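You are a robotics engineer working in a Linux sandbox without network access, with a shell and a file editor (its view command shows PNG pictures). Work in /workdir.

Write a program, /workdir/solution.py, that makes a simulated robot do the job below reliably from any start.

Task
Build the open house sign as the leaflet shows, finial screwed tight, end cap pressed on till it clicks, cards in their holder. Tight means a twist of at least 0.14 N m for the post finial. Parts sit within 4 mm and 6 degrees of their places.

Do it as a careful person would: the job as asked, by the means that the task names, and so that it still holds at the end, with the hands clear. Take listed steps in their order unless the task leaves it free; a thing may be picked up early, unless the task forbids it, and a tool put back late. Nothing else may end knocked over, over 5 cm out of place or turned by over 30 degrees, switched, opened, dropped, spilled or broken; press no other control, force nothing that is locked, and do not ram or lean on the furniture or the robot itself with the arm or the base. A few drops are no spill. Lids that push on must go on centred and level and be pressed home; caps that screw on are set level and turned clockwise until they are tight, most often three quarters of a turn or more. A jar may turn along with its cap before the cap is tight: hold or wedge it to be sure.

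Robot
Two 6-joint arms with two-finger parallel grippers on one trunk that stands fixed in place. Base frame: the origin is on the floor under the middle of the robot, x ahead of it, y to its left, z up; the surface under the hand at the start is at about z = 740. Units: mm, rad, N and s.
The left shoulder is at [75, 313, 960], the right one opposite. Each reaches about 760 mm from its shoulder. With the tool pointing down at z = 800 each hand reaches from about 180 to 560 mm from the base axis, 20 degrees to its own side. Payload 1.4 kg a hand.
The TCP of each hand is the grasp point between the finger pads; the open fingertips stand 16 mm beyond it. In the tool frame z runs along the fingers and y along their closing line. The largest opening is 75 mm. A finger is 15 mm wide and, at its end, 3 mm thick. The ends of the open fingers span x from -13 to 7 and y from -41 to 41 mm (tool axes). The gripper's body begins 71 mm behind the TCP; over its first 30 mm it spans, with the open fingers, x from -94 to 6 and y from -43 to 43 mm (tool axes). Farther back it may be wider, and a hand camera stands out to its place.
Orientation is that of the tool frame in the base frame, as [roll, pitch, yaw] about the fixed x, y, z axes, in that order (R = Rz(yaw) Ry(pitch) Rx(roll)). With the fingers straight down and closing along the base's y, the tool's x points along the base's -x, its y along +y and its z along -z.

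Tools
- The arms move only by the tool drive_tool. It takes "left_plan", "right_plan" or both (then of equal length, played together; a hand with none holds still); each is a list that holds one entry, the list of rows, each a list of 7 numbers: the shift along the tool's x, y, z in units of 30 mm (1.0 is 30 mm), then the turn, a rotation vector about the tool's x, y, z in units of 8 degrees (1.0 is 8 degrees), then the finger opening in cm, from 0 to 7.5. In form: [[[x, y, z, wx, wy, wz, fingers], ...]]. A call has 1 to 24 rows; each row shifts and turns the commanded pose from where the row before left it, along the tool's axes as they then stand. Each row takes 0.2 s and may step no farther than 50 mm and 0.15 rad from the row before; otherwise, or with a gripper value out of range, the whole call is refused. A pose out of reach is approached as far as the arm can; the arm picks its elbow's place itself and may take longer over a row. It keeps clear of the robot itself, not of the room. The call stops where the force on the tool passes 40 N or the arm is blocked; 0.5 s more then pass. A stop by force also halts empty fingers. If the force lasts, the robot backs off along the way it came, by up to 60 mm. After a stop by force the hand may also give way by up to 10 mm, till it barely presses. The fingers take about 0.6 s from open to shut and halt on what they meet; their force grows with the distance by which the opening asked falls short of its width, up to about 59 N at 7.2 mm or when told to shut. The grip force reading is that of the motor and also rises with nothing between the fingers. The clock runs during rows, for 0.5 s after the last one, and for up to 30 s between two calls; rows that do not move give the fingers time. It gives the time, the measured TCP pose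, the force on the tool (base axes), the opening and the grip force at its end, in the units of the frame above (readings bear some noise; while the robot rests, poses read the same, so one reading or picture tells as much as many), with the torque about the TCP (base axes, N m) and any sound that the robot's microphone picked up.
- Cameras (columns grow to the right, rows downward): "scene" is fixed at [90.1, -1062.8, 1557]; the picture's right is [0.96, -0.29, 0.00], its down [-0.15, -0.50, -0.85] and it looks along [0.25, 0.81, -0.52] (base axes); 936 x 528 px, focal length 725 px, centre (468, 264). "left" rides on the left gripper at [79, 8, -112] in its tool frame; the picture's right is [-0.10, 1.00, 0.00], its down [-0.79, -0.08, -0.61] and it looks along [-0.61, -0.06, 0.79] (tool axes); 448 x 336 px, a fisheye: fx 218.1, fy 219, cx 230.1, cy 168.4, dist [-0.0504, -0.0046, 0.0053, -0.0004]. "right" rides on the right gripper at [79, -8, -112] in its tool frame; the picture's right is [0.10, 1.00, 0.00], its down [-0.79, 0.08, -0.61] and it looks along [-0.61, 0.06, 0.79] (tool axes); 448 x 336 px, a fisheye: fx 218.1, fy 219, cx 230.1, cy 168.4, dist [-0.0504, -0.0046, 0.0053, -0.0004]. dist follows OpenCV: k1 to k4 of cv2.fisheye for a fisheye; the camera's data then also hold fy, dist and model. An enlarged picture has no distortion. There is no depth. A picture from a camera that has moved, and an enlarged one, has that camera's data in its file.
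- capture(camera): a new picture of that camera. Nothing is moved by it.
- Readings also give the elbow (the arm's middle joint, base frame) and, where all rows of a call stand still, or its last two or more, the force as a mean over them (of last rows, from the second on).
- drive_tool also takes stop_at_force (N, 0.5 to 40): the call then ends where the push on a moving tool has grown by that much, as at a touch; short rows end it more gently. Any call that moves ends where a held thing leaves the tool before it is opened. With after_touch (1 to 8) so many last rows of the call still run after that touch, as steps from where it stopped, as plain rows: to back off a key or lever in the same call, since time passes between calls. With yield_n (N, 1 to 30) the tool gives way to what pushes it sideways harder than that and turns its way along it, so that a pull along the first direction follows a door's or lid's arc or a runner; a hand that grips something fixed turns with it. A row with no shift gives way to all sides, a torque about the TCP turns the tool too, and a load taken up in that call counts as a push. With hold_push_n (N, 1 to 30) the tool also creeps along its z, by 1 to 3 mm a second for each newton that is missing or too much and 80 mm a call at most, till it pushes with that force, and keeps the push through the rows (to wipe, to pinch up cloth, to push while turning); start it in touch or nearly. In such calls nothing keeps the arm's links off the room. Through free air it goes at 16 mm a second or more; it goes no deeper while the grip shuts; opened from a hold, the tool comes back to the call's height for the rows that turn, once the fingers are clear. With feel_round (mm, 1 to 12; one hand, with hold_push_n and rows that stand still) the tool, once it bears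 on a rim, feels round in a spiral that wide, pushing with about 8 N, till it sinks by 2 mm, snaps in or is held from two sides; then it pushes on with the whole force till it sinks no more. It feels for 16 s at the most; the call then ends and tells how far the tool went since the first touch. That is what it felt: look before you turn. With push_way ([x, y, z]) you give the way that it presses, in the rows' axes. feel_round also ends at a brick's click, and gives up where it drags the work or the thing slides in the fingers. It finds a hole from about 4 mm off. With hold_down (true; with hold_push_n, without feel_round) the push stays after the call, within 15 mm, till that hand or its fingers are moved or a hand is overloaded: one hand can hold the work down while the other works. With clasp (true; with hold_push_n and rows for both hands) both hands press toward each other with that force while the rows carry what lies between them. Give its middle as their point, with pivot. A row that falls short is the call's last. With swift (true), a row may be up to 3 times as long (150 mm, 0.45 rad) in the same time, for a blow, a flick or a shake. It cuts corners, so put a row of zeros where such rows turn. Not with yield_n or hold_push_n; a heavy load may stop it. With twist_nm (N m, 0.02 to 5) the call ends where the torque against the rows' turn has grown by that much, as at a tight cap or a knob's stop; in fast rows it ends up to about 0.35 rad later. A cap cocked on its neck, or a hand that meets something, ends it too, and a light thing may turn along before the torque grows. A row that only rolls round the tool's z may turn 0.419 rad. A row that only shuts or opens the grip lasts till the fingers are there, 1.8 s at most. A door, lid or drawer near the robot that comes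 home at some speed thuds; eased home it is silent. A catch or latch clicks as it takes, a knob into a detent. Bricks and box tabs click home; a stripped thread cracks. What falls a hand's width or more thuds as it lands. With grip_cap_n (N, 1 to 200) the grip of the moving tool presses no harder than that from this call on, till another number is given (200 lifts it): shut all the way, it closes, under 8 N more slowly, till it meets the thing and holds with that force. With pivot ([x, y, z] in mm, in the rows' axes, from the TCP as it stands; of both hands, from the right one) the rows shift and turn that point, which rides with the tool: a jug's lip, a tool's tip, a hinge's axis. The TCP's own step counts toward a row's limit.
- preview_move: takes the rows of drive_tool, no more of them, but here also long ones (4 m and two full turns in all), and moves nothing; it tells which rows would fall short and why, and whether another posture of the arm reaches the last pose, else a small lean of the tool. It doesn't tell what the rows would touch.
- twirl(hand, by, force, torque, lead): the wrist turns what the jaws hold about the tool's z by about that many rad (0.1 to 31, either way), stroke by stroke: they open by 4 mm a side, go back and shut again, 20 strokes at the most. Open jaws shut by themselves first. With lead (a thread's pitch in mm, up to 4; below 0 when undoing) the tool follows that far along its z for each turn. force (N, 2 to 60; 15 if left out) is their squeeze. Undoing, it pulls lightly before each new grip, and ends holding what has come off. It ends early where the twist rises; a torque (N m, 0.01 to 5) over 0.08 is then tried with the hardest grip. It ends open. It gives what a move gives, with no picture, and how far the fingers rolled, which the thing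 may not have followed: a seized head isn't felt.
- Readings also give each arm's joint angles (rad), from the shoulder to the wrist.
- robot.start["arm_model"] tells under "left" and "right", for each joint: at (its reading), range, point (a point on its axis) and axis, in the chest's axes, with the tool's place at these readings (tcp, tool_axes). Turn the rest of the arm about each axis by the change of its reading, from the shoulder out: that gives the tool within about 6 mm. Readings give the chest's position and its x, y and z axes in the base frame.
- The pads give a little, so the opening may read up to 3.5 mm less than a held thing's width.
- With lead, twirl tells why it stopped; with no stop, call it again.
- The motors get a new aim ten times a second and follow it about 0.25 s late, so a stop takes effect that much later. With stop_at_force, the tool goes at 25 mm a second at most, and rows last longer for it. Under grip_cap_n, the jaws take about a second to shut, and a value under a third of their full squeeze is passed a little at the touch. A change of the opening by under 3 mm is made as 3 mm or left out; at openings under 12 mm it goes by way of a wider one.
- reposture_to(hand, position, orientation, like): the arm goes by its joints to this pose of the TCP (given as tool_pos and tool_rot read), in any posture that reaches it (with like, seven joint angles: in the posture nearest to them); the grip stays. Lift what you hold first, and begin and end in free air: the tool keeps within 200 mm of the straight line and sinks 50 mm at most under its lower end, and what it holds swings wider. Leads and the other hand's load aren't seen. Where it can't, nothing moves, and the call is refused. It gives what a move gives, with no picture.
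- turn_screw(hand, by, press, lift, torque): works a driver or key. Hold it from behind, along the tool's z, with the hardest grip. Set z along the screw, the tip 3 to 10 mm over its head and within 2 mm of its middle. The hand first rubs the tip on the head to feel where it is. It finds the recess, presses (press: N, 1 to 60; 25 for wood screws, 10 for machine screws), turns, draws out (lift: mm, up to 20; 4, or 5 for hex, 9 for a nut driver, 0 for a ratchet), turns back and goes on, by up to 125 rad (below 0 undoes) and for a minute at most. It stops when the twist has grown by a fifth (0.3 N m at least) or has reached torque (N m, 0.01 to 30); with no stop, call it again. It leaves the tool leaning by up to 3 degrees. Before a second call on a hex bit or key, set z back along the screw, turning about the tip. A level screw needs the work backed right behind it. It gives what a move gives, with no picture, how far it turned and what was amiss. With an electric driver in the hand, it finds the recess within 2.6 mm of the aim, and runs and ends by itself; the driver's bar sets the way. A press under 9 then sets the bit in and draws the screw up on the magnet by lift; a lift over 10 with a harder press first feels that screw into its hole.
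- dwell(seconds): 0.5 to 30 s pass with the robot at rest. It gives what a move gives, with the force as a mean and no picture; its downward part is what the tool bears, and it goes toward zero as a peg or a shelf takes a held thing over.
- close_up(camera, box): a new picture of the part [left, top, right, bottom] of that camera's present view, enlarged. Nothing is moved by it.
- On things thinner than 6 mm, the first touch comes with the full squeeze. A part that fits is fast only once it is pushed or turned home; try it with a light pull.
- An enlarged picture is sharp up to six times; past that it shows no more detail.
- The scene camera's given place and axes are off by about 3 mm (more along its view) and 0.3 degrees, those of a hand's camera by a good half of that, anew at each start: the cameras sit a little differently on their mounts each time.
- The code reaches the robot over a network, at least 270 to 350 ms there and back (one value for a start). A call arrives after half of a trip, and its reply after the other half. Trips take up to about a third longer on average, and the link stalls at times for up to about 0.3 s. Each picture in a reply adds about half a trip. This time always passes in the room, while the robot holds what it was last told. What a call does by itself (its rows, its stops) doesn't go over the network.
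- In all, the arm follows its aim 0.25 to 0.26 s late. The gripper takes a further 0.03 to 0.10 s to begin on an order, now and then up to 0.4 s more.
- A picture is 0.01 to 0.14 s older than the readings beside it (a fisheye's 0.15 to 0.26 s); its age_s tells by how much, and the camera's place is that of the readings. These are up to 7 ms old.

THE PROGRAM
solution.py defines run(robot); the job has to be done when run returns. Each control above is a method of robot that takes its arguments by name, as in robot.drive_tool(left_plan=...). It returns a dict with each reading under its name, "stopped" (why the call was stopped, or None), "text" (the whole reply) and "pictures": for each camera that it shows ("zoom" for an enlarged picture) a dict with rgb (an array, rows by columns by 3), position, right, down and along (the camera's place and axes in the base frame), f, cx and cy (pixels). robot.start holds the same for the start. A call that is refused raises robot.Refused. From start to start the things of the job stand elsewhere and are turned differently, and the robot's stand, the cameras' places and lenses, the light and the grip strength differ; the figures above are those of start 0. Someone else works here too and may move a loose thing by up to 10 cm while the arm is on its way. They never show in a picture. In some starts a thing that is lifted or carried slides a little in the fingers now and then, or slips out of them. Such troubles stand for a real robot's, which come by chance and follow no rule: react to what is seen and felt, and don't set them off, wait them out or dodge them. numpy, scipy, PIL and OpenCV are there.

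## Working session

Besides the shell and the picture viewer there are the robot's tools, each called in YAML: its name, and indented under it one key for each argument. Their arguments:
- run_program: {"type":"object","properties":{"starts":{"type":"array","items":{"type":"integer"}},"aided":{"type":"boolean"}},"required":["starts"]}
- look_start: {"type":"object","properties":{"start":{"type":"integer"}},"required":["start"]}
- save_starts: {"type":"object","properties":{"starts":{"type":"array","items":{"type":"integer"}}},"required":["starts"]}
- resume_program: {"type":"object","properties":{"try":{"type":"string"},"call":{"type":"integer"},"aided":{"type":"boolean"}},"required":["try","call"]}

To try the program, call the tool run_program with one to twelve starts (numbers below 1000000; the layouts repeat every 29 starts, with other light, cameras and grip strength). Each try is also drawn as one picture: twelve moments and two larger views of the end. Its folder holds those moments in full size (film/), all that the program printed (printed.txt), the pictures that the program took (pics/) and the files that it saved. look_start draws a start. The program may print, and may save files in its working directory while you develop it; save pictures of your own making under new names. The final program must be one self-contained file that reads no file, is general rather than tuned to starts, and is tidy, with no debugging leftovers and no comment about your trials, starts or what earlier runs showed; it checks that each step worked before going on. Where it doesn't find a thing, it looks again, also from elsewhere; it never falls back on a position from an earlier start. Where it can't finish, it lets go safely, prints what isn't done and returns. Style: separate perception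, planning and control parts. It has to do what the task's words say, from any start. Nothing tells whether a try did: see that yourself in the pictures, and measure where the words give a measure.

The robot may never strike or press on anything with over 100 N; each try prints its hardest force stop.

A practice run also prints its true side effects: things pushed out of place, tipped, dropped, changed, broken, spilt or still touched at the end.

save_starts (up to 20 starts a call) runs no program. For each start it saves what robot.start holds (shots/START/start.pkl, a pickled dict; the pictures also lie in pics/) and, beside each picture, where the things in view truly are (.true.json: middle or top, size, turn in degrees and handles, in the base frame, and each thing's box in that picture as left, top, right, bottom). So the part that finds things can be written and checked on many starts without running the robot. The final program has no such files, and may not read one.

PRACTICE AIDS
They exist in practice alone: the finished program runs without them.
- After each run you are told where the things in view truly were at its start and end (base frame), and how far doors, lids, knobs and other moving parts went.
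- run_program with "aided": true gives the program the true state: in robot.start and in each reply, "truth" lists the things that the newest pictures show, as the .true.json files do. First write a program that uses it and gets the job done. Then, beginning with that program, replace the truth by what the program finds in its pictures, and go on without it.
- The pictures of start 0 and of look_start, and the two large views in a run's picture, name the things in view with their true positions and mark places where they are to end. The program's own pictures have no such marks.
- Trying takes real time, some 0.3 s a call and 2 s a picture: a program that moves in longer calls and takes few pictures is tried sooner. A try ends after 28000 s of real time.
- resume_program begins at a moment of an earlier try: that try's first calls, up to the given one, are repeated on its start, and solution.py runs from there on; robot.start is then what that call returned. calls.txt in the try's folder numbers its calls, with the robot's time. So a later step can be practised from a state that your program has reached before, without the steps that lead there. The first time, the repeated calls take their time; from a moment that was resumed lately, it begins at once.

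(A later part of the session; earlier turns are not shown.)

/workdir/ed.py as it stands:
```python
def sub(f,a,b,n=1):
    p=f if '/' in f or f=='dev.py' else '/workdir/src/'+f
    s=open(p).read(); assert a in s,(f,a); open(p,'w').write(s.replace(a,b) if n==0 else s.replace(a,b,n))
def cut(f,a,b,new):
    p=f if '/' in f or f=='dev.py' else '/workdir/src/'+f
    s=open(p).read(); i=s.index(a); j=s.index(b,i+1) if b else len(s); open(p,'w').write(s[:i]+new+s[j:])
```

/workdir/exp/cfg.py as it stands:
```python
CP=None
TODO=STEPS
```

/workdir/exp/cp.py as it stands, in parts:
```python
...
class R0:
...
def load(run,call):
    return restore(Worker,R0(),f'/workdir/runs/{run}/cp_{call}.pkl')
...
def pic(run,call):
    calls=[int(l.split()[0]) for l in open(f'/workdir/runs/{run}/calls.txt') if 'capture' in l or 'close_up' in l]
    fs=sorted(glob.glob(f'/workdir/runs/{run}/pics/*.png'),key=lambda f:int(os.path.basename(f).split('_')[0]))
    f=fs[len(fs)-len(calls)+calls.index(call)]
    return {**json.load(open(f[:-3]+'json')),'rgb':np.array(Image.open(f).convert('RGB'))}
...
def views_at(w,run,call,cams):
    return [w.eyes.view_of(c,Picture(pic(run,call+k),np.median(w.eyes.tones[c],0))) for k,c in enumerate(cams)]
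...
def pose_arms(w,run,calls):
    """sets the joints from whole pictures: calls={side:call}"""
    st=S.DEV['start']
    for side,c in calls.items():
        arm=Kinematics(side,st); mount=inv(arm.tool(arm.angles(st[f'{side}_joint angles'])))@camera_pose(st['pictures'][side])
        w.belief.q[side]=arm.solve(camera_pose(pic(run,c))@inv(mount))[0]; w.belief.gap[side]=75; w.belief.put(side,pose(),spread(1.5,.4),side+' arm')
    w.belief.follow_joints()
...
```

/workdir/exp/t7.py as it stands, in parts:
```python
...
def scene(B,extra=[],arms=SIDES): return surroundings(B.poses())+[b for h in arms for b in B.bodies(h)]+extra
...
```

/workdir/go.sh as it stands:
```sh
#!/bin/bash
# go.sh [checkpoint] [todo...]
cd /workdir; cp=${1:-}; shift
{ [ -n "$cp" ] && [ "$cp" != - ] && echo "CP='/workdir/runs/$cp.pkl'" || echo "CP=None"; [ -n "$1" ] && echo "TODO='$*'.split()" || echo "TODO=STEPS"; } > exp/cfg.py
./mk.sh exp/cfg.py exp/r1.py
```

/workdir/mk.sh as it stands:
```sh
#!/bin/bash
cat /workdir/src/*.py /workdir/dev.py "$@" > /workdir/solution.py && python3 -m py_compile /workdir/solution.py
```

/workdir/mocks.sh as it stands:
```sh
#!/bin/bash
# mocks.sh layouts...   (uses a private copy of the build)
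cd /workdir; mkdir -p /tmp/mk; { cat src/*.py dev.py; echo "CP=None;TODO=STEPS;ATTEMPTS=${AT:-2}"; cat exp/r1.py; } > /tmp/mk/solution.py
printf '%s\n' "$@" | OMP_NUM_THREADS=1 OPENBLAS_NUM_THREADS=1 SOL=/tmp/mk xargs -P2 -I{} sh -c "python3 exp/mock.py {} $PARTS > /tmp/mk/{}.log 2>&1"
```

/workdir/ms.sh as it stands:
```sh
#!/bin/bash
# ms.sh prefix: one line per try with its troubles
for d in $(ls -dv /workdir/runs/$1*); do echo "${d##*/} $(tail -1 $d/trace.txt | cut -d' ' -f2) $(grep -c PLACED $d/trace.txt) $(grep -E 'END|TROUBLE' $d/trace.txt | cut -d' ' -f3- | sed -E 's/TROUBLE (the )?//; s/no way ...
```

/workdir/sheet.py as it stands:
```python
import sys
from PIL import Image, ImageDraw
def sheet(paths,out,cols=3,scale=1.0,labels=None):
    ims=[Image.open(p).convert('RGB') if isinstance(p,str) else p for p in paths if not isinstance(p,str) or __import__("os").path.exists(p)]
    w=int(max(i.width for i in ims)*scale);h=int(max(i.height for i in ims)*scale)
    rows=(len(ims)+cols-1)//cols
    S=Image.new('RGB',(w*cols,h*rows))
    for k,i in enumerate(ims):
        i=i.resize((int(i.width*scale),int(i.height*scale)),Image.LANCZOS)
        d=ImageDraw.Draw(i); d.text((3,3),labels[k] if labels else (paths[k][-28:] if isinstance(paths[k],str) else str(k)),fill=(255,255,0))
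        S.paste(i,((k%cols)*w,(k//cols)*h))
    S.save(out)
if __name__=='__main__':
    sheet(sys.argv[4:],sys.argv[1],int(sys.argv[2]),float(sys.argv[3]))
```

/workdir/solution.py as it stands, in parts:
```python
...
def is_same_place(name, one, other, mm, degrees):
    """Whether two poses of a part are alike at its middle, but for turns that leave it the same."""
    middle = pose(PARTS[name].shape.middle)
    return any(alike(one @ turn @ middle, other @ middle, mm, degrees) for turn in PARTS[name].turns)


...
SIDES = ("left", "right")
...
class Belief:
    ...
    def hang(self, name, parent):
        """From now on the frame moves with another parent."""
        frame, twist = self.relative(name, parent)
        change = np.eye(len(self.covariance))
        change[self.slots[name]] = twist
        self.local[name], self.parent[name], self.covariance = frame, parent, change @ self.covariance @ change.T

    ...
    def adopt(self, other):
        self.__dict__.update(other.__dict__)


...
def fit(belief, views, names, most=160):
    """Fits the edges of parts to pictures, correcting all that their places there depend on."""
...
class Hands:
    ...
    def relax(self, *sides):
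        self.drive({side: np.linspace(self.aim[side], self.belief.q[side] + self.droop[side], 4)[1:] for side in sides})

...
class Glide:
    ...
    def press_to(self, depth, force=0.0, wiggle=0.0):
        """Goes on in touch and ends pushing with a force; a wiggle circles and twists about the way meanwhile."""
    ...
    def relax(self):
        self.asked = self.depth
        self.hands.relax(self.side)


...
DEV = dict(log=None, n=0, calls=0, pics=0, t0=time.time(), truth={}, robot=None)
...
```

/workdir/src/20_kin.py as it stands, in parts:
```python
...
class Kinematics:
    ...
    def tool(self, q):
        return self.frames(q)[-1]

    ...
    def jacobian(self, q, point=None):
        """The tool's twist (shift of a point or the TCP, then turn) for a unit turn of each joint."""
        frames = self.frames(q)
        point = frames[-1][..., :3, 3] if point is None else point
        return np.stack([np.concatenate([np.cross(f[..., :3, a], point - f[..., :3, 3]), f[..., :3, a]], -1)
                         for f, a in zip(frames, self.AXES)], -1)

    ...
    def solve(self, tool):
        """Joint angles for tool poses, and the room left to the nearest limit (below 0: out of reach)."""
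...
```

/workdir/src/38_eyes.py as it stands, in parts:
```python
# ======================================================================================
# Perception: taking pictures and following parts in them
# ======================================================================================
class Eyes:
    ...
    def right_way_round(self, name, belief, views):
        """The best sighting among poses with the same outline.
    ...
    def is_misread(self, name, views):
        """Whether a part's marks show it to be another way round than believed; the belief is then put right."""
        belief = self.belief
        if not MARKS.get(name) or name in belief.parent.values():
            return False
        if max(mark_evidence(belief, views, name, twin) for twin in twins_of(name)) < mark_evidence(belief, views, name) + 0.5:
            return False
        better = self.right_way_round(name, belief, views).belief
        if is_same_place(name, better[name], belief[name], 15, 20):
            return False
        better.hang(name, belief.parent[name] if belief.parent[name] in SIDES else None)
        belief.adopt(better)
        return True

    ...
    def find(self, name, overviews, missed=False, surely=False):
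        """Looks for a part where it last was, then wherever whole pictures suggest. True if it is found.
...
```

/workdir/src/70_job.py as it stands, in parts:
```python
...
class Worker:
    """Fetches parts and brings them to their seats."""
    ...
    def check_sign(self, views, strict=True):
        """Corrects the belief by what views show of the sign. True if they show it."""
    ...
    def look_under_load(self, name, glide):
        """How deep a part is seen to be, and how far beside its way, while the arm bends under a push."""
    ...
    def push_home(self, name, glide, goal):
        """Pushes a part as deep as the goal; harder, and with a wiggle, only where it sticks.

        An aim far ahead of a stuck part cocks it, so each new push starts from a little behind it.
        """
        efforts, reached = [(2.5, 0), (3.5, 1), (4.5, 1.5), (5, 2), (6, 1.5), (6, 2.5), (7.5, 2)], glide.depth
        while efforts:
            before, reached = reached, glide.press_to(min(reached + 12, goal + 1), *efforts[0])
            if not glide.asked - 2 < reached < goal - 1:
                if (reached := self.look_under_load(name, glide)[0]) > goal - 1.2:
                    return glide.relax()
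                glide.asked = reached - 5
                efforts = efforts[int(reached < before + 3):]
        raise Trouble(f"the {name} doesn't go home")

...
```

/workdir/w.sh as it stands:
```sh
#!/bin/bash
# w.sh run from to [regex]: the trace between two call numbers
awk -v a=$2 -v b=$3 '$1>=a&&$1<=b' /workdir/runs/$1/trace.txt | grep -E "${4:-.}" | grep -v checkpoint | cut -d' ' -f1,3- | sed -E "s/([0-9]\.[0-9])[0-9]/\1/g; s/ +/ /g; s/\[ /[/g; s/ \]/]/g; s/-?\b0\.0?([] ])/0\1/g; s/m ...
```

View /workdir/v/a.png

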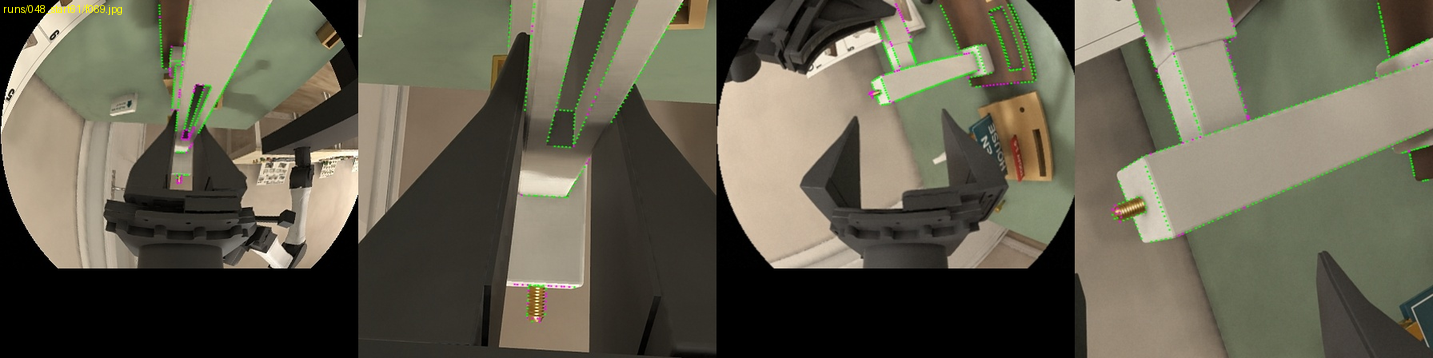

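```bash
cd /workdir && cat > /tmp/e.py <<'EOF'
from ed import *
sub('src/38_eyes.py','''        better = self.right_way_round(name, belief, views).belief
        if is_same_place(name, better[name], belief[name], 15, 20):
            return False
        better.hang(name, belief.parent[name] if belief.parent[name] in SIDES else None)
        belief.adopt(better)
''','''        other = self.right_way_round(name, belief, views)
        if is_same_place(name, other.belief[name], belief[name], 15, 20) or other.found < fit(belief, views, [name]).found - 0.05:
            return False
        other.belief.hang(name, belief.parent[name] if belief.parent[name] in SIDES else None)
        belief.adopt(other.belief)
''')
sub('src/70_job.py','''        efforts, reached = [(2.5, 0), (3.5, 1), (4.5, 1.5), (5, 2), (6, 1.5), (6, 2.5), (7.5, 2)], glide.depth
        while efforts:
            before, reached = reached, glide.press_to(min(reached + 12, goal + 1), *efforts[0])
            if not glide.asked - 2 < reached < goal - 1:
                if (reached := self.look_under_load(name, glide)[0]) > goal - 1.2:
                    return glide.relax()
                glide.asked = reached - 5
                efforts = efforts[int(reached < before + 3):]
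''','''        efforts, level, reached = [(2.5, 0), (3.5, 1), (4.5, 1.5), (5, 2), (6, 1.5), (6, 2.5), (7.5, 2)], 0, glide.depth
        while level < len(efforts):
            before, reached = reached, glide.press_to(min(reached + 12, goal + 1), *efforts[level])
            if not glide.asked - 2 < reached < goal - 1:
                if (reached := self.look_under_load(name, glide)[0]) > goal - 1.2 - level / 6:
                    return glide.relax()
                glide.asked = reached - 5
                level += int(reached < before + 3)
''')
EOF
PYTHONPATH=/workdir python3 /tmp/e.py; ./go.sh -; cat > exp/t80.py <<'EOF'
from cp import *
import solution as S
S.DEV['log']=sys.stdout
run='048_start58'
w=load(run,173); st=S.DEV['start']
class R(R0):
    start=st; n=10
    def close_up(s,**k):
        s.n+=1; return {'pictures':{'zoom':pic(run,s.n)}}
r=R(); w=Worker(r); pose_arms(w,run,{'left':9,'right':10})
views=views_at(w,run,8,('scene','left','right'))
os.chdir('/tmp')
print(w.eyes.find('base',views[:1]))
for v in views[1:]: w.check_sign([v],strict=False)
print(w.eyes.find('rack',views), w.belief['rack'][:3], r.n)
EOF
cd exp && python3 t80.py; grep -o '"sign parts rack[^}]*' ../shots/0/pics/*scene.true.json | cut -c1-200; python3 - <<'EOF'
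import json,glob
d=json.load(open(glob.glob('/workdir/shots/0/pics/*scene.true.json')[0])); d=d if isinstance(d,list) else d['things']
print([(t['centre'],t['yaw']) for t in d if 'rack' in t['name']])
EOF
```

```text
173 2s fit#1 base n211 f78 w65 moved 0.0mm 0.0deg
173 2s FIND base 0 0.79 
True
173 2s fit#2 base n14 f66 w44 moved 34.9mm 4.5deg
173 2s fit#3 base n114 f70 w51 moved 0.3mm 0.1deg
173 5s fit#4 rack n396 f68 w43 moved 0.0mm 0.0deg
173 5s FIND rack 0 0.63 
True [[ -0.24   0.97  -0.   462.39]
 [ -0.97  -0.24  -0.   258.8 ]
 [ -0.     0.     1.   740.  ]] 14
"sign parts rack", "centre": [460.0, 263.0, 749.0], "size": [160.0, 130.0, 18.0], "yaw": -104.0, "tilt": 0, "foot_top_z": [740.0, 758.0], "box": [419, 229, 481, 274]
[([460.0, 263.0, 749.0], -104.0)]
```

```bash
cd /workdir && rm -rf runs/048_*/pics runs/04[0-8]_*/f*.jpg runs/048_*/film; du -sh .; timeout 500 ./mocks.sh 10 14; ./ms.sh mock10; ./ms.sh mock14; ./go.sh -; python3 -c "import solution"; du -sh .
```

```text
521M	.
mock10 27s 0 END CRASH TypeError('oracle.<locals>.<lambda>() takes 4 positional arguments but 5 were given') [('look_at_held', 2606), ('take', 2654), ('make_move', 3068), ('install', 3086), ('attempt', 3131), ('complete', 3151)]|
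mock14 21s 0 END CRASH TypeError('oracle.<locals>.<lambda>() takes 4 positional arguments but 5 were given') [('look_at_held', 2606), ('take', 2654), ('make_move', 3068), ('install', 3086), ('attempt', 3131), ('complete', 3151)]|
526M	.
```

```bash
cd /workdir && grep -n "check_held" exp/mock.py | cut -c1-220; sed -i -E 's/(check_held *= *lambda [a-z,_ ]+):/\1,*more:/' exp/mock.py; timeout 560 ./mocks.sh 10 14; ./ms.sh mock10; ./ms.sh mock14
```

```text
85:    Worker.check_held=lambda w,n,h,v:follow(w.eyes,v,[n])
mock10 86s 9 END undone [] true |
mock14 89s 9 END undone [] true |
```

run_program:
  starts: [68,40,43,41,42,46,49,50,51,52,54,58]
  aided: true

```text
start 68: the program ran to its end; ended at 1721 s after 1079 calls; force stops 0; side effects: none; picture: runs/049_start68/film.png
truly, at the start (base frame, mm): sign post middle [309.0, 113.0, 754.0], turned -84.0 degrees; sign arm middle [287.0, -129.0, 754.0], turned -62.0 degrees; brass locking peg middle [534.0, 163.0, 760.0], turned 63.0 degrees; hanging sign panel middle [473.0, 172.0, 806.0], turned -83.0 degrees; rider strip middle [428.0, 193.0, 764.0], turned -83.0 degrees; card holder middle [608.0, -280.0, 754.0], turned 97.0 degrees; sales card pack middle [552.0, 308.0, 765.0], turned 148.0 degrees; arm end cap middle [413.0, -376.0, 749.0], turned 137.0 degrees; post finial middle [607.0, -69.0, 755.0], turned -8.0 degrees; sign parts rack middle [432.0, 167.0, 749.0], turned -83.0 degrees; sign base middle [470.0, -75.0, 768.0], turned -90.0 degrees
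truly, at the end (base frame, mm): sign post middle [495.0, 9.0, 858.0], turned 90.0 degrees; sign arm middle [496.0, -76.0, 908.0], turned 90.0 degrees; brass locking peg middle [495.0, 33.0, 919.0], turned -10.0 degrees; hanging sign panel middle [496.0, -92.0, 863.0], turned -90.0 degrees; rider strip middle [496.0, -93.0, 929.0], turned -90.0 degrees; card holder middle [432.0, -15.0, 771.0], turned -90.0 degrees; sales card pack middle [433.0, -15.0, 786.0], turned 90.0 degrees; arm end cap middle [497.0, -201.0, 904.0], turned -179.0 degrees; post finial middle [495.0, 8.0, 973.0], turned 132.0 degrees

start 40: the program ran to its end; ended at 1652 s after 1046 calls; force stops 0; side effects: none; picture: runs/049_start40/film.png
truly, at the start (base frame, mm): sign post middle [315.0, 91.0, 754.0], turned -82.0 degrees; sign arm middle [407.0, -109.0, 754.0], turned -99.0 degrees; brass locking peg middle [618.0, 272.0, 760.0], turned 75.0 degrees; hanging sign panel middle [550.0, 301.0, 806.0], turned -83.0 degrees; rider strip middle [506.0, 322.0, 764.0], turned -83.0 degrees; card holder middle [617.0, -326.0, 754.0], turned 92.0 degrees; sales card pack middle [542.0, 207.0, 765.0], turned -178.0 degrees; arm end cap middle [536.0, -415.0, 749.0], turned 96.0 degrees; post finial middle [619.0, -187.0, 755.0], turned -1.0 degrees; sign parts rack middle [509.0, 296.0, 749.0], turned -83.0 degrees
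truly, at the end (base frame, mm): sign post middle [547.0, 109.0, 858.0], turned 89.0 degrees; sign arm middle [547.0, 23.0, 908.0], turned 89.0 degrees; brass locking peg middle [547.0, 132.0, 919.0], turned 13.0 degrees; hanging sign panel middle [547.0, 9.0, 863.0], turned -90.0 degrees; rider strip middle [547.0, 7.0, 929.0], turned -90.0 degrees; card holder middle [482.0, 85.0, 771.0], turned -91.0 degrees; sales card pack middle [482.0, 86.0, 786.0], turned 90.0 degrees; arm end cap middle [546.0, -101.0, 904.0], turned -10.0 degrees; post finial middle [547.0, 108.0, 973.0], turned -101.0 degrees

start 43: the program ran to its end; ended at 1897 s after 1192 calls; force stops 1, the hardest at 63 N; side effects: none; picture: runs/049_start43/film.png
truly, at the start (base frame, mm): sign post middle [363.0, 108.0, 754.0], turned -108.0 degrees; sign arm middle [423.0, -159.0, 754.0], turned -87.0 degrees; brass locking peg middle [636.0, 212.0, 760.0], turned -9.0 degrees; hanging sign panel middle [579.0, 222.0, 806.0], turned -90.0 degrees; rider strip middle [537.0, 248.0, 764.0], turned -90.0 degrees; card holder middle [628.0, -276.0, 754.0], turned -147.0 degrees; sales card pack middle [333.0, 292.0, 765.0], turned -150.0 degrees; arm end cap middle [353.0, -265.0, 749.0], turned -63.0 degrees; post finial middle [506.0, -349.0, 755.0], turned -86.0 degrees; sign parts rack middle [537.0, 222.0, 749.0], turned -90.0 degrees; sign base middle [520.0, -25.0, 768.0], turned -90.0 degrees
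truly, at the end (base frame, mm): sign post middle [545.0, 59.0, 858.0], turned 90.0 degrees; sign arm middle [546.0, -26.0, 908.0], turned 91.0 degrees; brass locking peg middle [544.0, 83.0, 919.0], turned -77.0 degrees; hanging sign panel middle [546.0, -41.0, 863.0], turned -88.0 degrees; rider strip middle [547.0, -43.0, 929.0], turned -89.0 degrees; card holder middle [481.0, 35.0, 771.0], turned -90.0 degrees; sales card pack middle [480.0, 35.0, 786.0], turned -90.0 degrees; arm end cap middle [549.0, -151.0, 904.0], turned -178.0 degrees; post finial middle [545.0, 58.0, 973.0], turned 76.0 degrees
At the arm: a move was stopped: stopped in row 6 (right hand): the force on the tool passed its limit at 63 N (the readings are from after the stop); the commanded pose is now the measured one.
At the panel: the panel has turned too far in the hand.
At the cap: the left hand met something.

start 41: the program ran to its end; ended at 1498 s after 917 calls; force stops 0; side effects: none; picture: runs/049_start41/film.png
truly, at the start (base frame, mm): sign post middle [246.0, 60.0, 754.0], turned -90.0 degrees; sign arm middle [377.0, -198.0, 754.0], turned -91.0 degrees; brass locking peg middle [342.0, 227.0, 760.0], turned -164.0 degrees; hanging sign panel middle [616.0, 179.0, 806.0], turned -103.0 degrees; rider strip middle [581.0, 214.0, 764.0], turned -103.0 degrees; card holder middle [549.0, -297.0, 754.0], turned -113.0 degrees; sales card pack middle [449.0, 231.0, 765.0], turned -73.0 degrees; arm end cap middle [246.0, -290.0, 749.0], turned -5.0 degrees; post finial middle [488.0, -407.0, 755.0], turned -91.0 degrees; sign base middle [470.0, -75.0, 768.0], turned -90.0 degrees; sign parts rack middle [575.0, 188.0, 749.0], turned -103.0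 degrees
truly, at the end (base frame, mm): sign post middle [495.0, 9.0, 858.0], turned -90.0 degrees; sign arm middle [495.0, -76.0, 908.0], turned 91.0 degrees; brass locking peg middle [495.0, 34.0, 919.0], turned 162.0 degrees; hanging sign panel middle [495.0, -90.0, 863.0], turned -90.0 degrees; rider strip middle [494.0, -94.0, 929.0], turned -90.0 degrees; card holder middle [432.0, -16.0, 771.0], turned -90.0 degrees; sales card pack middle [432.0, -16.0, 786.0], turned -90.0 degrees; arm end cap middle [494.0, -201.0, 903.0], turned 179.0 degrees; post finial middle [495.0, 7.0, 973.0], turned -152.0 degrees

start 42: the program ran to its end; ended at 2275 s after 1431 calls; force stops 0; side effects: none; picture: runs/049_start42/film.png
truly, at the start (base frame, mm): sign post middle [325.0, -69.0, 754.0], turned -100.0 degrees; sign arm middle [390.0, -427.0, 754.0], turned -89.0 degrees; brass locking peg middle [386.0, -174.0, 760.0], turned 23.0 degrees; hanging sign panel middle [544.0, 104.0, 806.0], turned -73.0 degrees; rider strip middle [496.0, 116.0, 764.0], turned -73.0 degrees; card holder middle [661.0, -282.0, 754.0], turned 116.0 degrees; sales card pack middle [696.0, 20.0, 765.0], turned 43.0 degrees; arm end cap middle [525.0, -394.0, 749.0], turned -81.0 degrees; post finial middle [286.0, -324.0, 755.0], turned -150.0 degrees; sign base middle [520.0, -225.0, 768.0], turned -90.0 degrees; sign parts rack middle [504.0, 91.0, 749.0], turned -73.0 degrees
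truly, at the end (base frame, mm): sign post middle [509.0, -136.0, 858.0], turned -89.0 degrees; sign arm middle [512.0, -220.0, 908.0], turned 92.0 degrees; brass locking peg middle [507.0, -111.0, 919.0], turned -14.0 degrees; hanging sign panel middle [512.0, -233.0, 863.0], turned -88.0 degrees; rider strip middle [512.0, -239.0, 929.0], turned 92.0 degrees; card holder middle [445.0, -161.0, 771.0], turned 91.0 degrees; sales card pack middle [446.0, -162.0, 786.0], turned 91.0 degrees; arm end cap middle [517.0, -345.0, 904.0], turned -178.0 degrees; post finial middle [509.0, -137.0, 973.0], turned 172.0 degrees
truly, parts that move: back door lever turns from 0 (shut) to 40 (open) degrees: -0 at the start, -0 to -0 on the way, -0 at the end
At the panel: the panel has turned too far in the hand.
At the rider: the rider isn't where it should lie.
At the rider: the rider isn't where it should lie.
At the rider: the rider isn't where it should lie.
At the rider: the rider isn't where it should lie.

start 46: the program ran to its end; ended at 1905 s after 1286 calls; force stops 0; side effects: none; picture: runs/049_start46/film.png
truly, at the start (base frame, mm): sign post middle [250.0, 20.0, 754.0], turned -79.0 degrees; sign arm middle [336.0, -200.0, 754.0], turned -78.0 degrees; brass locking peg middle [386.0, 213.0, 760.0], turned -108.0 degrees; hanging sign panel middle [564.0, 251.0, 806.0], turned -112.0 degrees; rider strip middle [535.0, 291.0, 764.0], turned -112.0 degrees; card holder middle [557.0, -361.0, 754.0], turned -36.0 degrees; sales card pack middle [492.0, 307.0, 769.0], turned -112.0 degrees; arm end cap middle [599.0, -60.0, 749.0], turned 150.0 degrees; post finial middle [513.0, -263.0, 755.0], turned -98.0 degrees; sign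 parts rack middle [525.0, 267.0, 749.0], turned -112.0 degrees
truly, at the end (base frame, mm): sign post middle [495.0, 59.0, 858.0], turned 90.0 degrees; sign arm middle [494.0, -27.0, 908.0], turned 90.0 degrees; brass locking peg middle [495.0, 82.0, 919.0], turned 123.0 degrees; hanging sign panel middle [494.0, -41.0, 863.0], turned -91.0 degrees; rider strip middle [494.0, -43.0, 929.0], turned -91.0 degrees; card holder middle [432.0, 35.0, 771.0], turned 90.0 degrees; sales card pack middle [432.0, 34.0, 786.0], turned 90.0 degrees; arm end cap middle [492.0, -152.0, 904.0], turned -1.0 degrees; post finial middle [495.0, 58.0, 974.0], turned 65.0 degrees
At the post: a move was stopped: stopped in row 6 (right hand): the held thing left the tool; the commanded pose is now the measured one.
At the holder: the holder isn't where it should lie.
At the holder: the left hand met something.
At the holder: the left hand met something.
At the holder: the left hand met something.

start 49: the program ran to its end; ended at 1670 s after 1061 calls; force stops 0; side effects: none; picture: runs/049_start49/film.png
truly, at the start (base frame, mm): sign post middle [304.0, 153.0, 754.0], turned -70.0 degrees; sign arm middle [294.0, -144.0, 754.0], turned -70.0 degrees; brass locking peg middle [291.0, 323.0, 760.0], turned 160.0 degrees; hanging sign panel middle [479.0, 304.0, 806.0], turned -91.0 degrees; rider strip middle [437.0, 330.0, 764.0], turned -91.0 degrees; card holder middle [476.0, -232.0, 754.0], turned -107.0 degrees; sales card pack middle [614.0, 243.0, 765.0], turned 109.0 degrees; arm end cap middle [414.0, -227.0, 749.0], turned -109.0 degrees; post finial middle [508.0, -340.0, 755.0], turned 93.0 degrees; sign parts rack middle [437.0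, 304.0, 749.0], turned -91.0 degrees; sign base middle [470.0, 25.0, 768.0], turned -90.0 degrees
truly, at the end (base frame, mm): sign post middle [495.0, 109.0, 858.0], turned 90.0 degrees; sign arm middle [495.0, 24.0, 908.0], turned 90.0 degrees; brass locking peg middle [495.0, 133.0, 919.0], turned -145.0 degrees; hanging sign panel middle [495.0, 10.0, 863.0], turned -90.0 degrees; rider strip middle [495.0, 7.0, 929.0], turned -90.0 degrees; card holder middle [432.0, 85.0, 771.0], turned -90.0 degrees; sales card pack middle [432.0, 85.0, 786.0], turned 90.0 degrees; arm end cap middle [495.0, -101.0, 903.0], turned -22.0 degrees; post finial middle [495.0, 108.0, 973.0], turned -139.0 degrees; sign parts rack middle [437.0, 304.0, 749.0], turned -91.0 degrees

start 50: the program ran to its end; ended at 1914 s after 1208 calls; force stops 2, the hardest at 52 N; side effects: none; picture: runs/049_start50/film.png
truly, at the start (base frame, mm): sign post middle [474.0, 27.0, 754.0], turned -135.0 degrees; sign arm middle [294.0, -162.0, 754.0], turned -146.0 degrees; brass locking peg middle [567.0, 133.0, 760.0], turned -2.0 degrees; hanging sign panel middle [681.0, 0.0, 806.0], turned -162.0 degrees; rider strip middle [693.0, 48.0, 764.0], turned -162.0 degrees; card holder middle [235.0, -340.0, 754.0], turned -165.0 degrees; sales card pack middle [404.0, 29.0, 765.0], turned 25.0 degrees; arm end cap middle [630.0, -352.0, 749.0], turned 51.0 degrees; post finial middle [369.0, -388.0, 755.0], turned -161.0 degrees; sign base middle [491.0, -173.0, 768.0], turned -135.0 degrees; sign parts rack middle [668.0, 40.0, 749.0], turned -162.0 degrees; sign leaflet middle [498.0, -584.0, 873.0], turned -133.0 degrees
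truly, at the end (base frame, mm): sign post middle [509.0, -106.0, 858.0], turned -112.0 degrees; sign arm middle [478.0, -185.0, 908.0], turned 68.0 degrees; brass locking peg middle [517.0, -83.0, 919.0], turned 36.0 degrees; hanging sign panel middle [472.0, -199.0, 863.0], turned -111.0 degrees; rider strip middle [471.0, -202.0, 929.0], turned -111.0 degrees; card holder middle [440.0, -105.0, 771.0], turned -112.0 degrees; sales card pack middle [441.0, -105.0, 786.0], turned -112.0 degrees; arm end cap middle [432.0, -301.0, 903.0], turned -23.0 degrees; post finial middle [508.0, -107.0, 973.0], turned -165.0 degrees; sign leaflet middle [498.0, -584.0, 873.0], turned -133.0 degrees
At the post: a move was stopped: stopped in row 12 (left hand): the force on the tool passed its limit at 52 N (the readings are from after the stop); the commanded pose is now the measured one.
At the post: the right hand met something.
At the cards: the right hand met something.

start 51: the program ran to its end; ended at 1999 s after 1337 calls; force stops 0; side effects: none; picture: runs/049_start51/film.png
truly, at the start (base frame, mm): sign post middle [477.0, 88.0, 754.0], turned -130.0 degrees; sign arm middle [281.0, -163.0, 754.0], turned -146.0 degrees; brass locking peg middle [609.0, 44.0, 760.0], turned 34.0 degrees; hanging sign panel middle [709.0, -62.0, 806.0], turned -139.0 degrees; rider strip middle [701.0, -13.0, 764.0], turned -139.0 degrees; card holder middle [569.0, -272.0, 754.0], turned -129.0 degrees; sales card pack middle [536.0, 51.0, 765.0], turned -109.0 degrees; arm end cap middle [214.0, -135.0, 749.0], turned -48.0 degrees; post finial middle [340.0, -2.0, 755.0], turned 70.0 degrees; sign base middle [491.0, -173.0, 768.0], turned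 -135.0 degrees; sign parts rack middle [681.0, -30.0, 749.0], turned -139.0 degrees
truly, at the end (base frame, mm): sign post middle [510.0, -97.0, 858.0], turned -112.0 degrees; sign arm middle [476.0, -176.0, 908.0], turned 70.0 degrees; brass locking peg middle [519.0, -76.0, 919.0], turned 11.0 degrees; hanging sign panel middle [470.0, -190.0, 863.0], turned -113.0 degrees; rider strip middle [469.0, -193.0, 929.0], turned -113.0 degrees; card holder middle [441.0, -95.0, 771.0], turned -112.0 degrees; sales card pack middle [440.0, -95.0, 786.0], turned -112.0 degrees; arm end cap middle [427.0, -291.0, 904.0], turned 164.0 degrees; post finial middle [509.0, -98.0, 973.0], turned 113.0 degrees
At the rider: no way is found to bring the rider to its place.
At the rider: no way is found to bring the rider to its place.
At the rider: no way is found to bring the rider to its place.
At the rider: no way is found to bring the rider to its place.

start 52: the program ran to its end; ended at 2097 s after 1321 calls; force stops 1, the hardest at 52 N; side effects: none; picture: runs/049_start52/film.png
truly, at the start (base frame, mm): sign post middle [364.0, 131.0, 754.0], turned -97.0 degrees; sign arm middle [360.0, -202.0, 754.0], turned -84.0 degrees; brass locking peg middle [483.0, 159.0, 760.0], turned 168.0 degrees; hanging sign panel middle [573.0, 269.0, 806.0], turned -88.0 degrees; rider strip middle [530.0, 293.0, 764.0], turned -88.0 degrees; card holder middle [285.0, -260.0, 754.0], turned 80.0 degrees; sales card pack middle [355.0, 346.0, 765.0], turned 42.0 degrees; arm end cap middle [484.0, -293.0, 749.0], turned 128.0 degrees; post finial middle [566.0, -242.0, 755.0], turned -62.0 degrees; sign parts rack middle [531.0, 267.0, 749.0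], turned -88.0 degrees; sign base middle [520.0, -25.0, 768.0], turned -90.0 degrees
truly, at the end (base frame, mm): sign post middle [546.0, 59.0, 858.0], turned 92.0 degrees; sign arm middle [547.0, -27.0, 908.0], turned 91.0 degrees; brass locking peg middle [546.0, 82.0, 919.0], turned 87.0 degrees; hanging sign panel middle [547.0, -41.0, 863.0], turned -89.0 degrees; rider strip middle [547.0, -45.0, 929.0], turned -89.0 degrees; card holder middle [482.0, 33.0, 771.0], turned 91.0 degrees; sales card pack middle [482.0, 33.0, 786.0], turned 91.0 degrees; arm end cap middle [549.0, -152.0, 904.0], turned 0.0 degrees; post finial middle [546.0, 58.0, 973.0], turned 173.0 degrees
At the arm: a move was stopped: stopped in row 7 (right hand): the force on the tool passed its limit at 52 N (the readings are from after the stop); the commanded pose is now the measured one.
At the panel: the right arm finds no free way.
At the panel: the right arm finds no free way.
At the panel: the right arm finds no free way.
At the panel: the right arm finds no free way.
At the panel: the right arm finds no free way.
At the cap: the sign isn't where it was.
At the holder: a move was stopped: stopped in row 6 (right hand): the held thing left the tool; the commanded pose is now the measured one.
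At the holder: the holder isn't where it should lie.
At the holder: the holder is another way round than it seemed.

start 54: the program ran to its end; ended at 1584 s after 996 calls; force stops 0; side effects: none; picture: runs/049_start54/film.png
truly, at the start (base frame, mm): sign post middle [273.0, -102.0, 754.0], turned -84.0 degrees; sign arm middle [325.0, -310.0, 754.0], turned -90.0 degrees; brass locking peg middle [610.0, -55.0, 760.0], turned -86.0 degrees; hanging sign panel middle [483.0, 138.0, 806.0], turned -69.0 degrees; rider strip middle [434.0, 147.0, 764.0], turned -69.0 degrees; card holder middle [484.0, -397.0, 754.0], turned 105.0 degrees; sales card pack middle [617.0, 75.0, 765.0], turned -138.0 degrees; arm end cap middle [379.0, -499.0, 749.0], turned 33.0 degrees; post finial middle [344.0, -126.0, 755.0], turned -103.0 degrees; sign parts rack middle [444.0, 123.0, 749.0], turned -69.0 degrees; sign base middle [470.0, -175.0, 768.0], turned -90.0 degrees
truly, at the end (base frame, mm): sign post middle [495.0, -93.0, 858.0], turned -92.0 degrees; sign arm middle [492.0, -178.0, 908.0], turned 88.0 degrees; brass locking peg middle [496.0, -69.0, 919.0], turned -120.0 degrees; hanging sign panel middle [491.0, -192.0, 863.0], turned -92.0 degrees; rider strip middle [491.0, -195.0, 929.0], turned -92.0 degrees; card holder middle [430.0, -115.0, 771.0], turned -92.0 degrees; sales card pack middle [431.0, -116.0, 786.0], turned -92.0 degrees; arm end cap middle [487.0, -303.0, 904.0], turned -10.0 degrees; post finial middle [495.0, -94.0, 973.0], turned 171.0 degrees
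truly, parts that move: back door lever turns from 0 (shut) to 40 (open) degrees: -0 at the start, -0 to -0 on the way, -0 at the end

start 58: the program ran to its end; ended at 1528 s after 942 calls; force stops 0; side effects: none; picture: runs/049_start58/film.png
truly, at the start (base frame, mm): sign post middle [294.0, 146.0, 754.0], turned -76.0 degrees; sign arm middle [341.0, -114.0, 754.0], turned -79.0 degrees; brass locking peg middle [603.0, -143.0, 760.0], turned 43.0 degrees; hanging sign panel middle [500.0, 253.0, 806.0], turned -104.0 degrees; rider strip middle [466.0, 288.0, 764.0], turned -104.0 degrees; card holder middle [449.0, -250.0, 754.0], turned 50.0 degrees; sales card pack middle [659.0, 284.0, 765.0], turned 125.0 degrees; arm end cap middle [270.0, -226.0, 749.0], turned -50.0 degrees; post finial middle [242.0, -68.0, 755.0], turned -176.0 degrees; sign parts rack middle [459.0, 263.0, 749.0], turned -104.0 degrees; sign base middle [470.0, -25.0, 768.0], turned -90.0 degrees
truly, at the end (base frame, mm): sign post middle [495.0, 59.0, 858.0], turned 90.0 degrees; sign arm middle [493.0, -27.0, 908.0], turned 90.0 degrees; brass locking peg middle [495.0, 82.0, 919.0], turned 146.0 degrees; hanging sign panel middle [493.0, -41.0, 863.0], turned -90.0 degrees; rider strip middle [493.0, -45.0, 929.0], turned -91.0 degrees; card holder middle [431.0, 35.0, 771.0], turned 90.0 degrees; sales card pack middle [431.0, 36.0, 786.0], turned 90.0 degrees; arm end cap middle [491.0, -152.0, 904.0], turned -8.0 degrees; post finial middle [495.0, 58.0, 974.0], turned 106.0 degrees
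truly, parts that move: back door lever turns from 0 (shut) to 40 (open) degrees: -0 at the start, -0 to -0 on the way, -0 at the end
At the cap: the cap isn't where it should lie.
```

```bash
cd /workdir; W=400 ./ms.sh 049; for k in 43 52 50; do n=$(grep -m1 "TROUBLE.*limit" runs/049_start$k/trace.txt | cut -d' ' -f1); echo "== $k $n"; W=150 H=26 ./w.sh 049_start$k $((n-22)) $((n+1)) | grep -v TEXT | tail -22; done
```

```text
049_start40 2420s 11 END undone [] true po+0.6 ar+1.0 pa-1.2 ri-0.5z929|
049_start41 2134s 10 END undone [] true po+1.0 ar+0.0 pa-1.2 ri+1.5z929|
049_start42 3135s 12 panel has turned too far in the hand|4 rider isn't where it should lie|END undone [] true po+1.4 ar-1.0 pa-2.2 ri+2.5z929|
049_start43 2701s 11 FORCE|panel has turned too far in the hand|left hand met something|END undone [] true po+1.0 ar+0.0 pa-0.2 ri+0.5z929|
049_start46 2673s 11 DROP|holder isn't where it should lie|3 left hand met something|END undone [] true po+1.0 ar+1.0 pa-1.2 ri-0.5z929|
049_start49 2429s 11 END undone [] true po+1.0 ar+0.0 pa-1.2 ri+0.5z929|
049_start50 2797s 12 FORCE|2 right hand met something|END undone [] true po+0.4 ar-0.1 pa+0.0 ri+1.9z929|
049_start51 2968s 12 4 NOWAY rider|END undone [] true po+0.4 ar+1.0 pa+0.0 ri+1.9z929|
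049_start52 2958s 9 FORCE|5 right arm finds no free way|sign isn't where it was|DROP|holder isn't where it should lie|holder is another way round than it seemed|END undone [] true po+0.9 ar+1.0 pa-1.2 ri+1.5z929|
049_start54 2389s 11 END undone [] true po+1.1 ar+0.1 pa-1.2 ri+0.5z929|
049_start58 2106s 10 cap isn't where it should lie|END undone [] true po+1.0 ar+1.0 pa-1.2 ri+1.5z929|
049_start68 2469s 11 END undone [] true po+1.0 ar+0.0 pa+0.8 ri+0.5z929|
== 43 159
140 #74 base+ n393 f78 w60 4.0mm 0.5deg
140 #75 arm n191 f72 w36 0.1mm 0.2deg
140 seen 12.2 [0.3 0 -0.6] [-0.3 -0.7 0]
141 press 24.2 2.5 0 -> 18.5 [-1.7 0 -1.0] [-1. -0.6 0.4] [-8.9 -8.2 0.2]
144 #76 base+ n391 f79 w60 3.2mm 0.3deg
144 #77 arm n202 f72 w40 0.1mm 0.5deg
144 seen 15.7 [0.9 0 -0.9] [-0.7 -0.9 0.2]
145 press 27.7 2.5 0 -> 21.0 [-2.5 0 -1.6] [-1.2 -0.7 0.5] [-4.3 -10.2 1.8]
148 #78 base+ n396 f78 w57 4.2mm 0.5deg
148 #79 arm n202 f72 w43 0.3mm 0.5deg
148 seen 16.5 [1.1 0 -1.1] [-0.7 -0.9 0.2]
149 press 28.5 3.5 1 -> 25.4 [-1.8 0 -2.5] [-0.7 0.1 0.3] [5.2 -4.8 2.7]
152 #80 base+ n398 f77 w58 2.4mm 0.4deg
152 #81 arm n188 f71 w38 0.5mm 0.8deg
152 seen 22.7 [1.4 0 -1.0] [0 0 -0.2]
153 press 34.7 3.5 1 -> 31.8 [-0.7 0 -4.] [-0.6 0 0.2] [6.1 -4.9 2.0]
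156 #82 base+ n399 f76 w58 3.0mm 0.5deg
156 #83 arm n180 f68 w37 0.9mm 1.0deg
156 seen 28.1 [1.0 0 -0.6] [0.5 -0.5 -0.1]
157 press 40.1 3.5 1 -> 39.3 [-1.7 0 -1.3] [0.1 0 0.4] [-0.5 -6.4 -0.6]
159 TROUBLE a move was stopped: stopped in row 6 (right hand): the force on the tool passed its limit at 63 N (the readings are from after the stop); 
159 WHERE place seat push_home press_to drive
== 52 155
135 seen 5.9 [1. 0 2.7] [1.9 -0.9 -0.7]
135 ENTERED arm 0
136 press 19.1 2.5 0 -> 15.7 [-0.7 0 2.3] [0 -0.7 0.2] [2.1 -5.5 1.7]
139 #71 base+ n401 f75 w60 2.8mm 0.3deg
139 #72 arm n247 f74 w37 0.2mm 0.4deg
139 seen 12.0 [-0.1 0 1.3] [0 -1.2 0]
140 press 24.0 2.5 0 -> 17.1 [-2.3 0 -0.1] [-0.9 -0.9 0.4] [-6.5 -10.5 0.4]
143 #73 base+ n409 f77 w58 3.3mm 0.8deg
143 #74 arm n245 f75 w37 0.5mm 0.6deg
143 seen 12.8 [0 0 -0.3] [-0.2 -1. 0]
144 press 24.8 3.5 1 -> 19.6 [-2.3 0 -2.4] [-0.5 -0.6 0.6] [-2.6 -7.1 -2.6]
147 #75 base+ n402 f78 w62 1.9mm 0.6deg
147 #76 arm n236 f74 w50 0.7mm 1.1deg
147 seen 17.9 [0.2 0 -0.2] [0.2 -0.3 0]
148 press 29.9 3.5 1 -> 30.2 [-1.5 0 1.1] [0.6 -0.9 0.5] [0.4 -4.6 -2.8]
149 press 42.2 3.5 1 -> 44.4 [-1.2 0 -2.2] [0 -1.5 0.6] [-5.3 -1.8 -7.5]
150 press 56.4 3.5 1 -> 57.5 [-1.7 0 -2.7] [0.7 -1.3 0.8] [5.2 -2.8 -4.7]
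153 #77 base+ n379 f69 w50 1.4mm 1.7deg
153 #78 arm n222 f71 w49 5.2mm 2.3deg
153 seen 53.5 [2.4 0 -1.7] [-1.4 -1.6 -1.1]
155 released at 7.5 9.8 8.0
155 TROUBLE a move was stopped: stopped in row 7 (right hand): the force on the tool passed its limit at 52 N (the readings are from after the stop); 
== 50 129
108 press 33.8 3.5 1 -> 23.8 [4.4 -7.0 0] [-0.8 -1.2 -0.4] [-9.4 7.9 9.2]
111 #61 base n197 f61 w37 4.3mm 0.2deg
111 RECAL right 197.7 0.6 0.7 [-1.3 1.1 -0.2 -0.7 -0.5 0]
111 #62 post n210 f50 w40 5.6mm 3.4deg
111 seen 21.7 [-0.7 -0.5 0] [0.7 1.3 -1.2]
112 press 33.7 4.5 1.5 -> 24.0 [4.1 -6.3 0] [-1.1 -1.4 -0.3] [-9.4 8.0 9.2]
115 #63 base n200 f49 w22 2.9mm 0.8deg
115 RECAL right 200.3 0.5 0.6 [-2.0 2.0 -0.8 -1.1 -1.2 0.1]
115 #64 post n211 f48 w35 1.5mm 4.0deg
115 seen 21.4 [0 0.2 0] [0.4 1.4 -0.7]
116 press 33.4 5 2 -> 24.6 [4.1 -5.9 0] [-0.9 -1.4 -0.1] [-9.8 8.9 9.5]
119 #65 base n205 f71 w59 2.5mm 1.5deg
119 #66 post n209 f47 w29 1.1mm 4.6deg
119 seen 22.3 [0 0.3 0] [0.8 0.9 -0.1]
120 press 34.3 6 1.5 -> 24.0 [4.1 -6.3 0] [-1.2 -1.6 -0.2] [-6.5 6.6 8.4]
123 #67 base n200 f72 w44 5.0mm 0.6deg
123 #68 post n202 f49 w33 4.6mm 4.1deg
123 seen 22.6 [-0.3 -0.2 0] [0.9 0.6 -1.5]
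124 press 34.6 6 2.5 -> 22.9 [3.2 -6.9 0] [-1.9 -1.6 -1.1] [-8.9 11.5 10.4]
127 #69 base n191 f55 w25 1.9mm 1.1deg
127 RECAL right 191.1 0.5 0.8 [4.1 -4.9 1.2 2.5 2.7 0.7]
127 #70 post n199 f57 w39 2.1mm 3.6deg
```

```bash
cd /workdir && sed -n 110,161p src/20_kin.py; cd exp; python3 - <<'EOF'
from cp import *
for run,c,side in (('049_start43',159,'right'),('049_start52',155,'right'),('049_start50',129,'left'),('049_start50',129,'right')):
    w=load(run,c); B=w.belief; a=B.arms[side]; q=B.q[side]
    print(run,side,q,w.hands.aim[side],'room',a.solve(a.tool(q))[1],B[side][:3,3],B[side][:3,2],np.linalg.svd(a.jacobian(q)/np.array([200,200,200,1,1,1])[:,None])[1])
print(a.low,a.high)
EOF
cd ..; W=330 ./w.sh 049_start43 157 160 TEXT; W=330 ./w.sh 049_start52 153 156 TEXT; W=330 ./w.sh 049_start50 127 135 'TEXT|WHERE|TROU'
```

```text
    def play(self, q):
        """How far the joints truly are from their readings."""
        return self.flaws[:6] + self.loads(q) * np.r_[0, self.flaws[12:], 0] if self.flaws.any() else 0.0

    def frames(self, q):
        """The frames of the six links and of the tool."""
        q = np.asarray(q, float)
        return self.chain(q + self.play(q))

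    def tool(self, q):
        return self.frames(q)[-1]

    def bodies(self, q, gap, boom=True):
        frames = self.frames(q)
        return [(shape, frames[link]) for link, shape in LIMBS.items()] + hand_bodies(frames[-1], gap, boom)

    def jacobian(self, q, point=None):
        """The tool's twist (shift of a point or the TCP, then turn) for a unit turn of each joint."""
        frames = self.frames(q)
        point = frames[-1][..., :3, 3] if point is None else point
        return np.stack([np.concatenate([np.cross(f[..., :3, a], point - f[..., :3, 3]), f[..., :3, a]], -1)
                         for f, a in zip(frames, self.AXES)], -1)

    def compliance(self, q, point):
        """How far a point that moves with the tool gives way for each newton."""
        levers = self.jacobian(q, point)[..., :3, :]
        return levers / self.STIFFNESS @ np.swapaxes(levers, -1, -2)

    def solve(self, tool):
        """Joint angles for tool poses, and the room left to the nearest limit (below 0: out of reach)."""
        wrist = inv(self.foot()) @ tool @ inv(self.TOOL)
        at = wrist[..., :3, 3]
        yaw = np.arctan2(at[..., 1], at[..., 0])
        axes = axis_turns(2, -yaw) @ wrist[..., :3, :3]
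        pitch = np.arctan2(-axes[..., 2, 0], axes[..., 0, 0])
        bend = np.arcsin(np.clip(axes[..., 1, 0], -1, 1))
        roll = np.arctan2(-axes[..., 1, 2], axes[..., 1, 1])
        out = np.hypot(at[..., 0], at[..., 1]) - self.LINKS[1, 0] - self.LINKS[4, 0] * np.cos(pitch)
        up = at[..., 2] + self.LINKS[4, 0] * np.sin(pitch)
        upper, fore = self.LINKS[2, 2], norm(self.LINKS[3])
        cosine = (out ** 2 + up ** 2 - upper ** 2 - fore ** 2) / (2 * upper * fore)
        fold = np.arccos(np.clip(cosine, -1, np.cos(0.8 * self.LEAST_FOLD)))
        shoulder = np.arctan2(out, up) - np.arctan2(fore * np.sin(fold), upper + fore * np.cos(fold))
        elbow = fold + self.straight
        angles = np.stack([yaw, shoulder, elbow, wrap(pitch - shoulder - elbow), bend, roll], -1)
        q = angles - self.play(angles - self.play(angles))
        below = q - self.low
        below[..., 2] = np.cos(self.LEAST_FOLD) - cosine
        return q, np.minimum(below, self.high - q).min(-1)


049_start43 right [ 0.2   1.25 -1.19  1.51  0.59  1.85] [ 0.2   1.25 -1.18  1.52  0.59  1.85] room -0.008575323385223821 [552.8  -71.42 899.42] [-0.09  0.53 -0.84] [3.37 2.99 1.4  1.03 0.79 0.05]
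049_start52 right [ 0.22  1.27 -1.2   1.48  0.66  1.76] [ 0.22  1.28 -1.18  1.49  0.67  1.76] room -0.011890932856266523 [551.67 -55.66 902.69] [-0.11  0.62 -0.78] [3.38 3.   1.4  0.98 0.78 0.04]
049_start50 left [-0.68  1.18 -0.19 -1.17 -0.12 -0.04] [-0.68  1.19 -0.21 -1.15 -0.13 -0.04] room 0.3698905537380126 [ 586.18 -148.84  872.58] [ 0.68 -0.72  0.12] [4.54 3.76 1.   0.7  0.6  0.54]
049_start50 right [-0.05  0.56  0.42 -0.31  0.86  0.02] [-0.05  0.56  0.42 -0.32  0.87  0.03] room 0.6770883861357211 [ 524.93 -196.4   863.16] [ 0.54  0.73 -0.42] [3.57 2.72 1.25 0.87 0.67 0.31]
[-2.58 -1.54 -1.13 -1.54 -1.54 -2.06] [3.02 2.06 1.48 1.54 1.54 2.06]
158 TEXT drive_tool stops so far: 1 the hardest at 63 N | stopped in row 6 (right hand): the force on the tool passed its limit at 63 N (the readings are from after the stop); the commanded pose is now the measured one
159 TEXT reposture_to stops so far: 1 the hardest at 63 N
160 TEXT drive_tool stops so far: 1 the hardest at 63 N
154 TEXT drive_tool stops so far: 1 the hardest at 52 N | stopped in row 7 (right hand): the force on the tool passed its limit at 52 N (the readings are from after the stop); the commanded pose is now the measured one
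155 TEXT reposture_to stops so far: 1 the hardest at 52 N
156 TEXT drive_tool stops so far: 1 the hardest at 52 N
128 TEXT drive_tool stops so far: 1 the hardest at 52 N | stopped in row 12 (left hand): the force on the tool passed its limit at 52 N (the readings are from after the stop); the commanded pose is now the measured one
129 TEXT reposture_to stops so far: 2 the hardest at 52 N | stopped (left hand): the force on the tool passed its limit at 40 N (the readings are from after the stop); the commanded pose is now the measured one
129 TROUBLE a move was stopped: stopped in row 12 (left hand): the force on the tool passed its limit at 52 N (the readings are from after the stop); the commanded pose is now the measured one
129 WHERE place seat push_home press_to drive
130 TEXT drive_tool stops so far: 2 the hardest at 52 N
131 TEXT drive_tool stops so far: 2 the hardest at 52 N
132 TEXT drive_tool stops so far: 2 the hardest at 52 N
```

```bash
cd /workdir && python3 sheet.py v/a.png 1 0.7 runs/049_start43/f083.jpg runs/049_start52/f078.jpg runs/049_start50/f070.jpg
```

```text
(no output)
```

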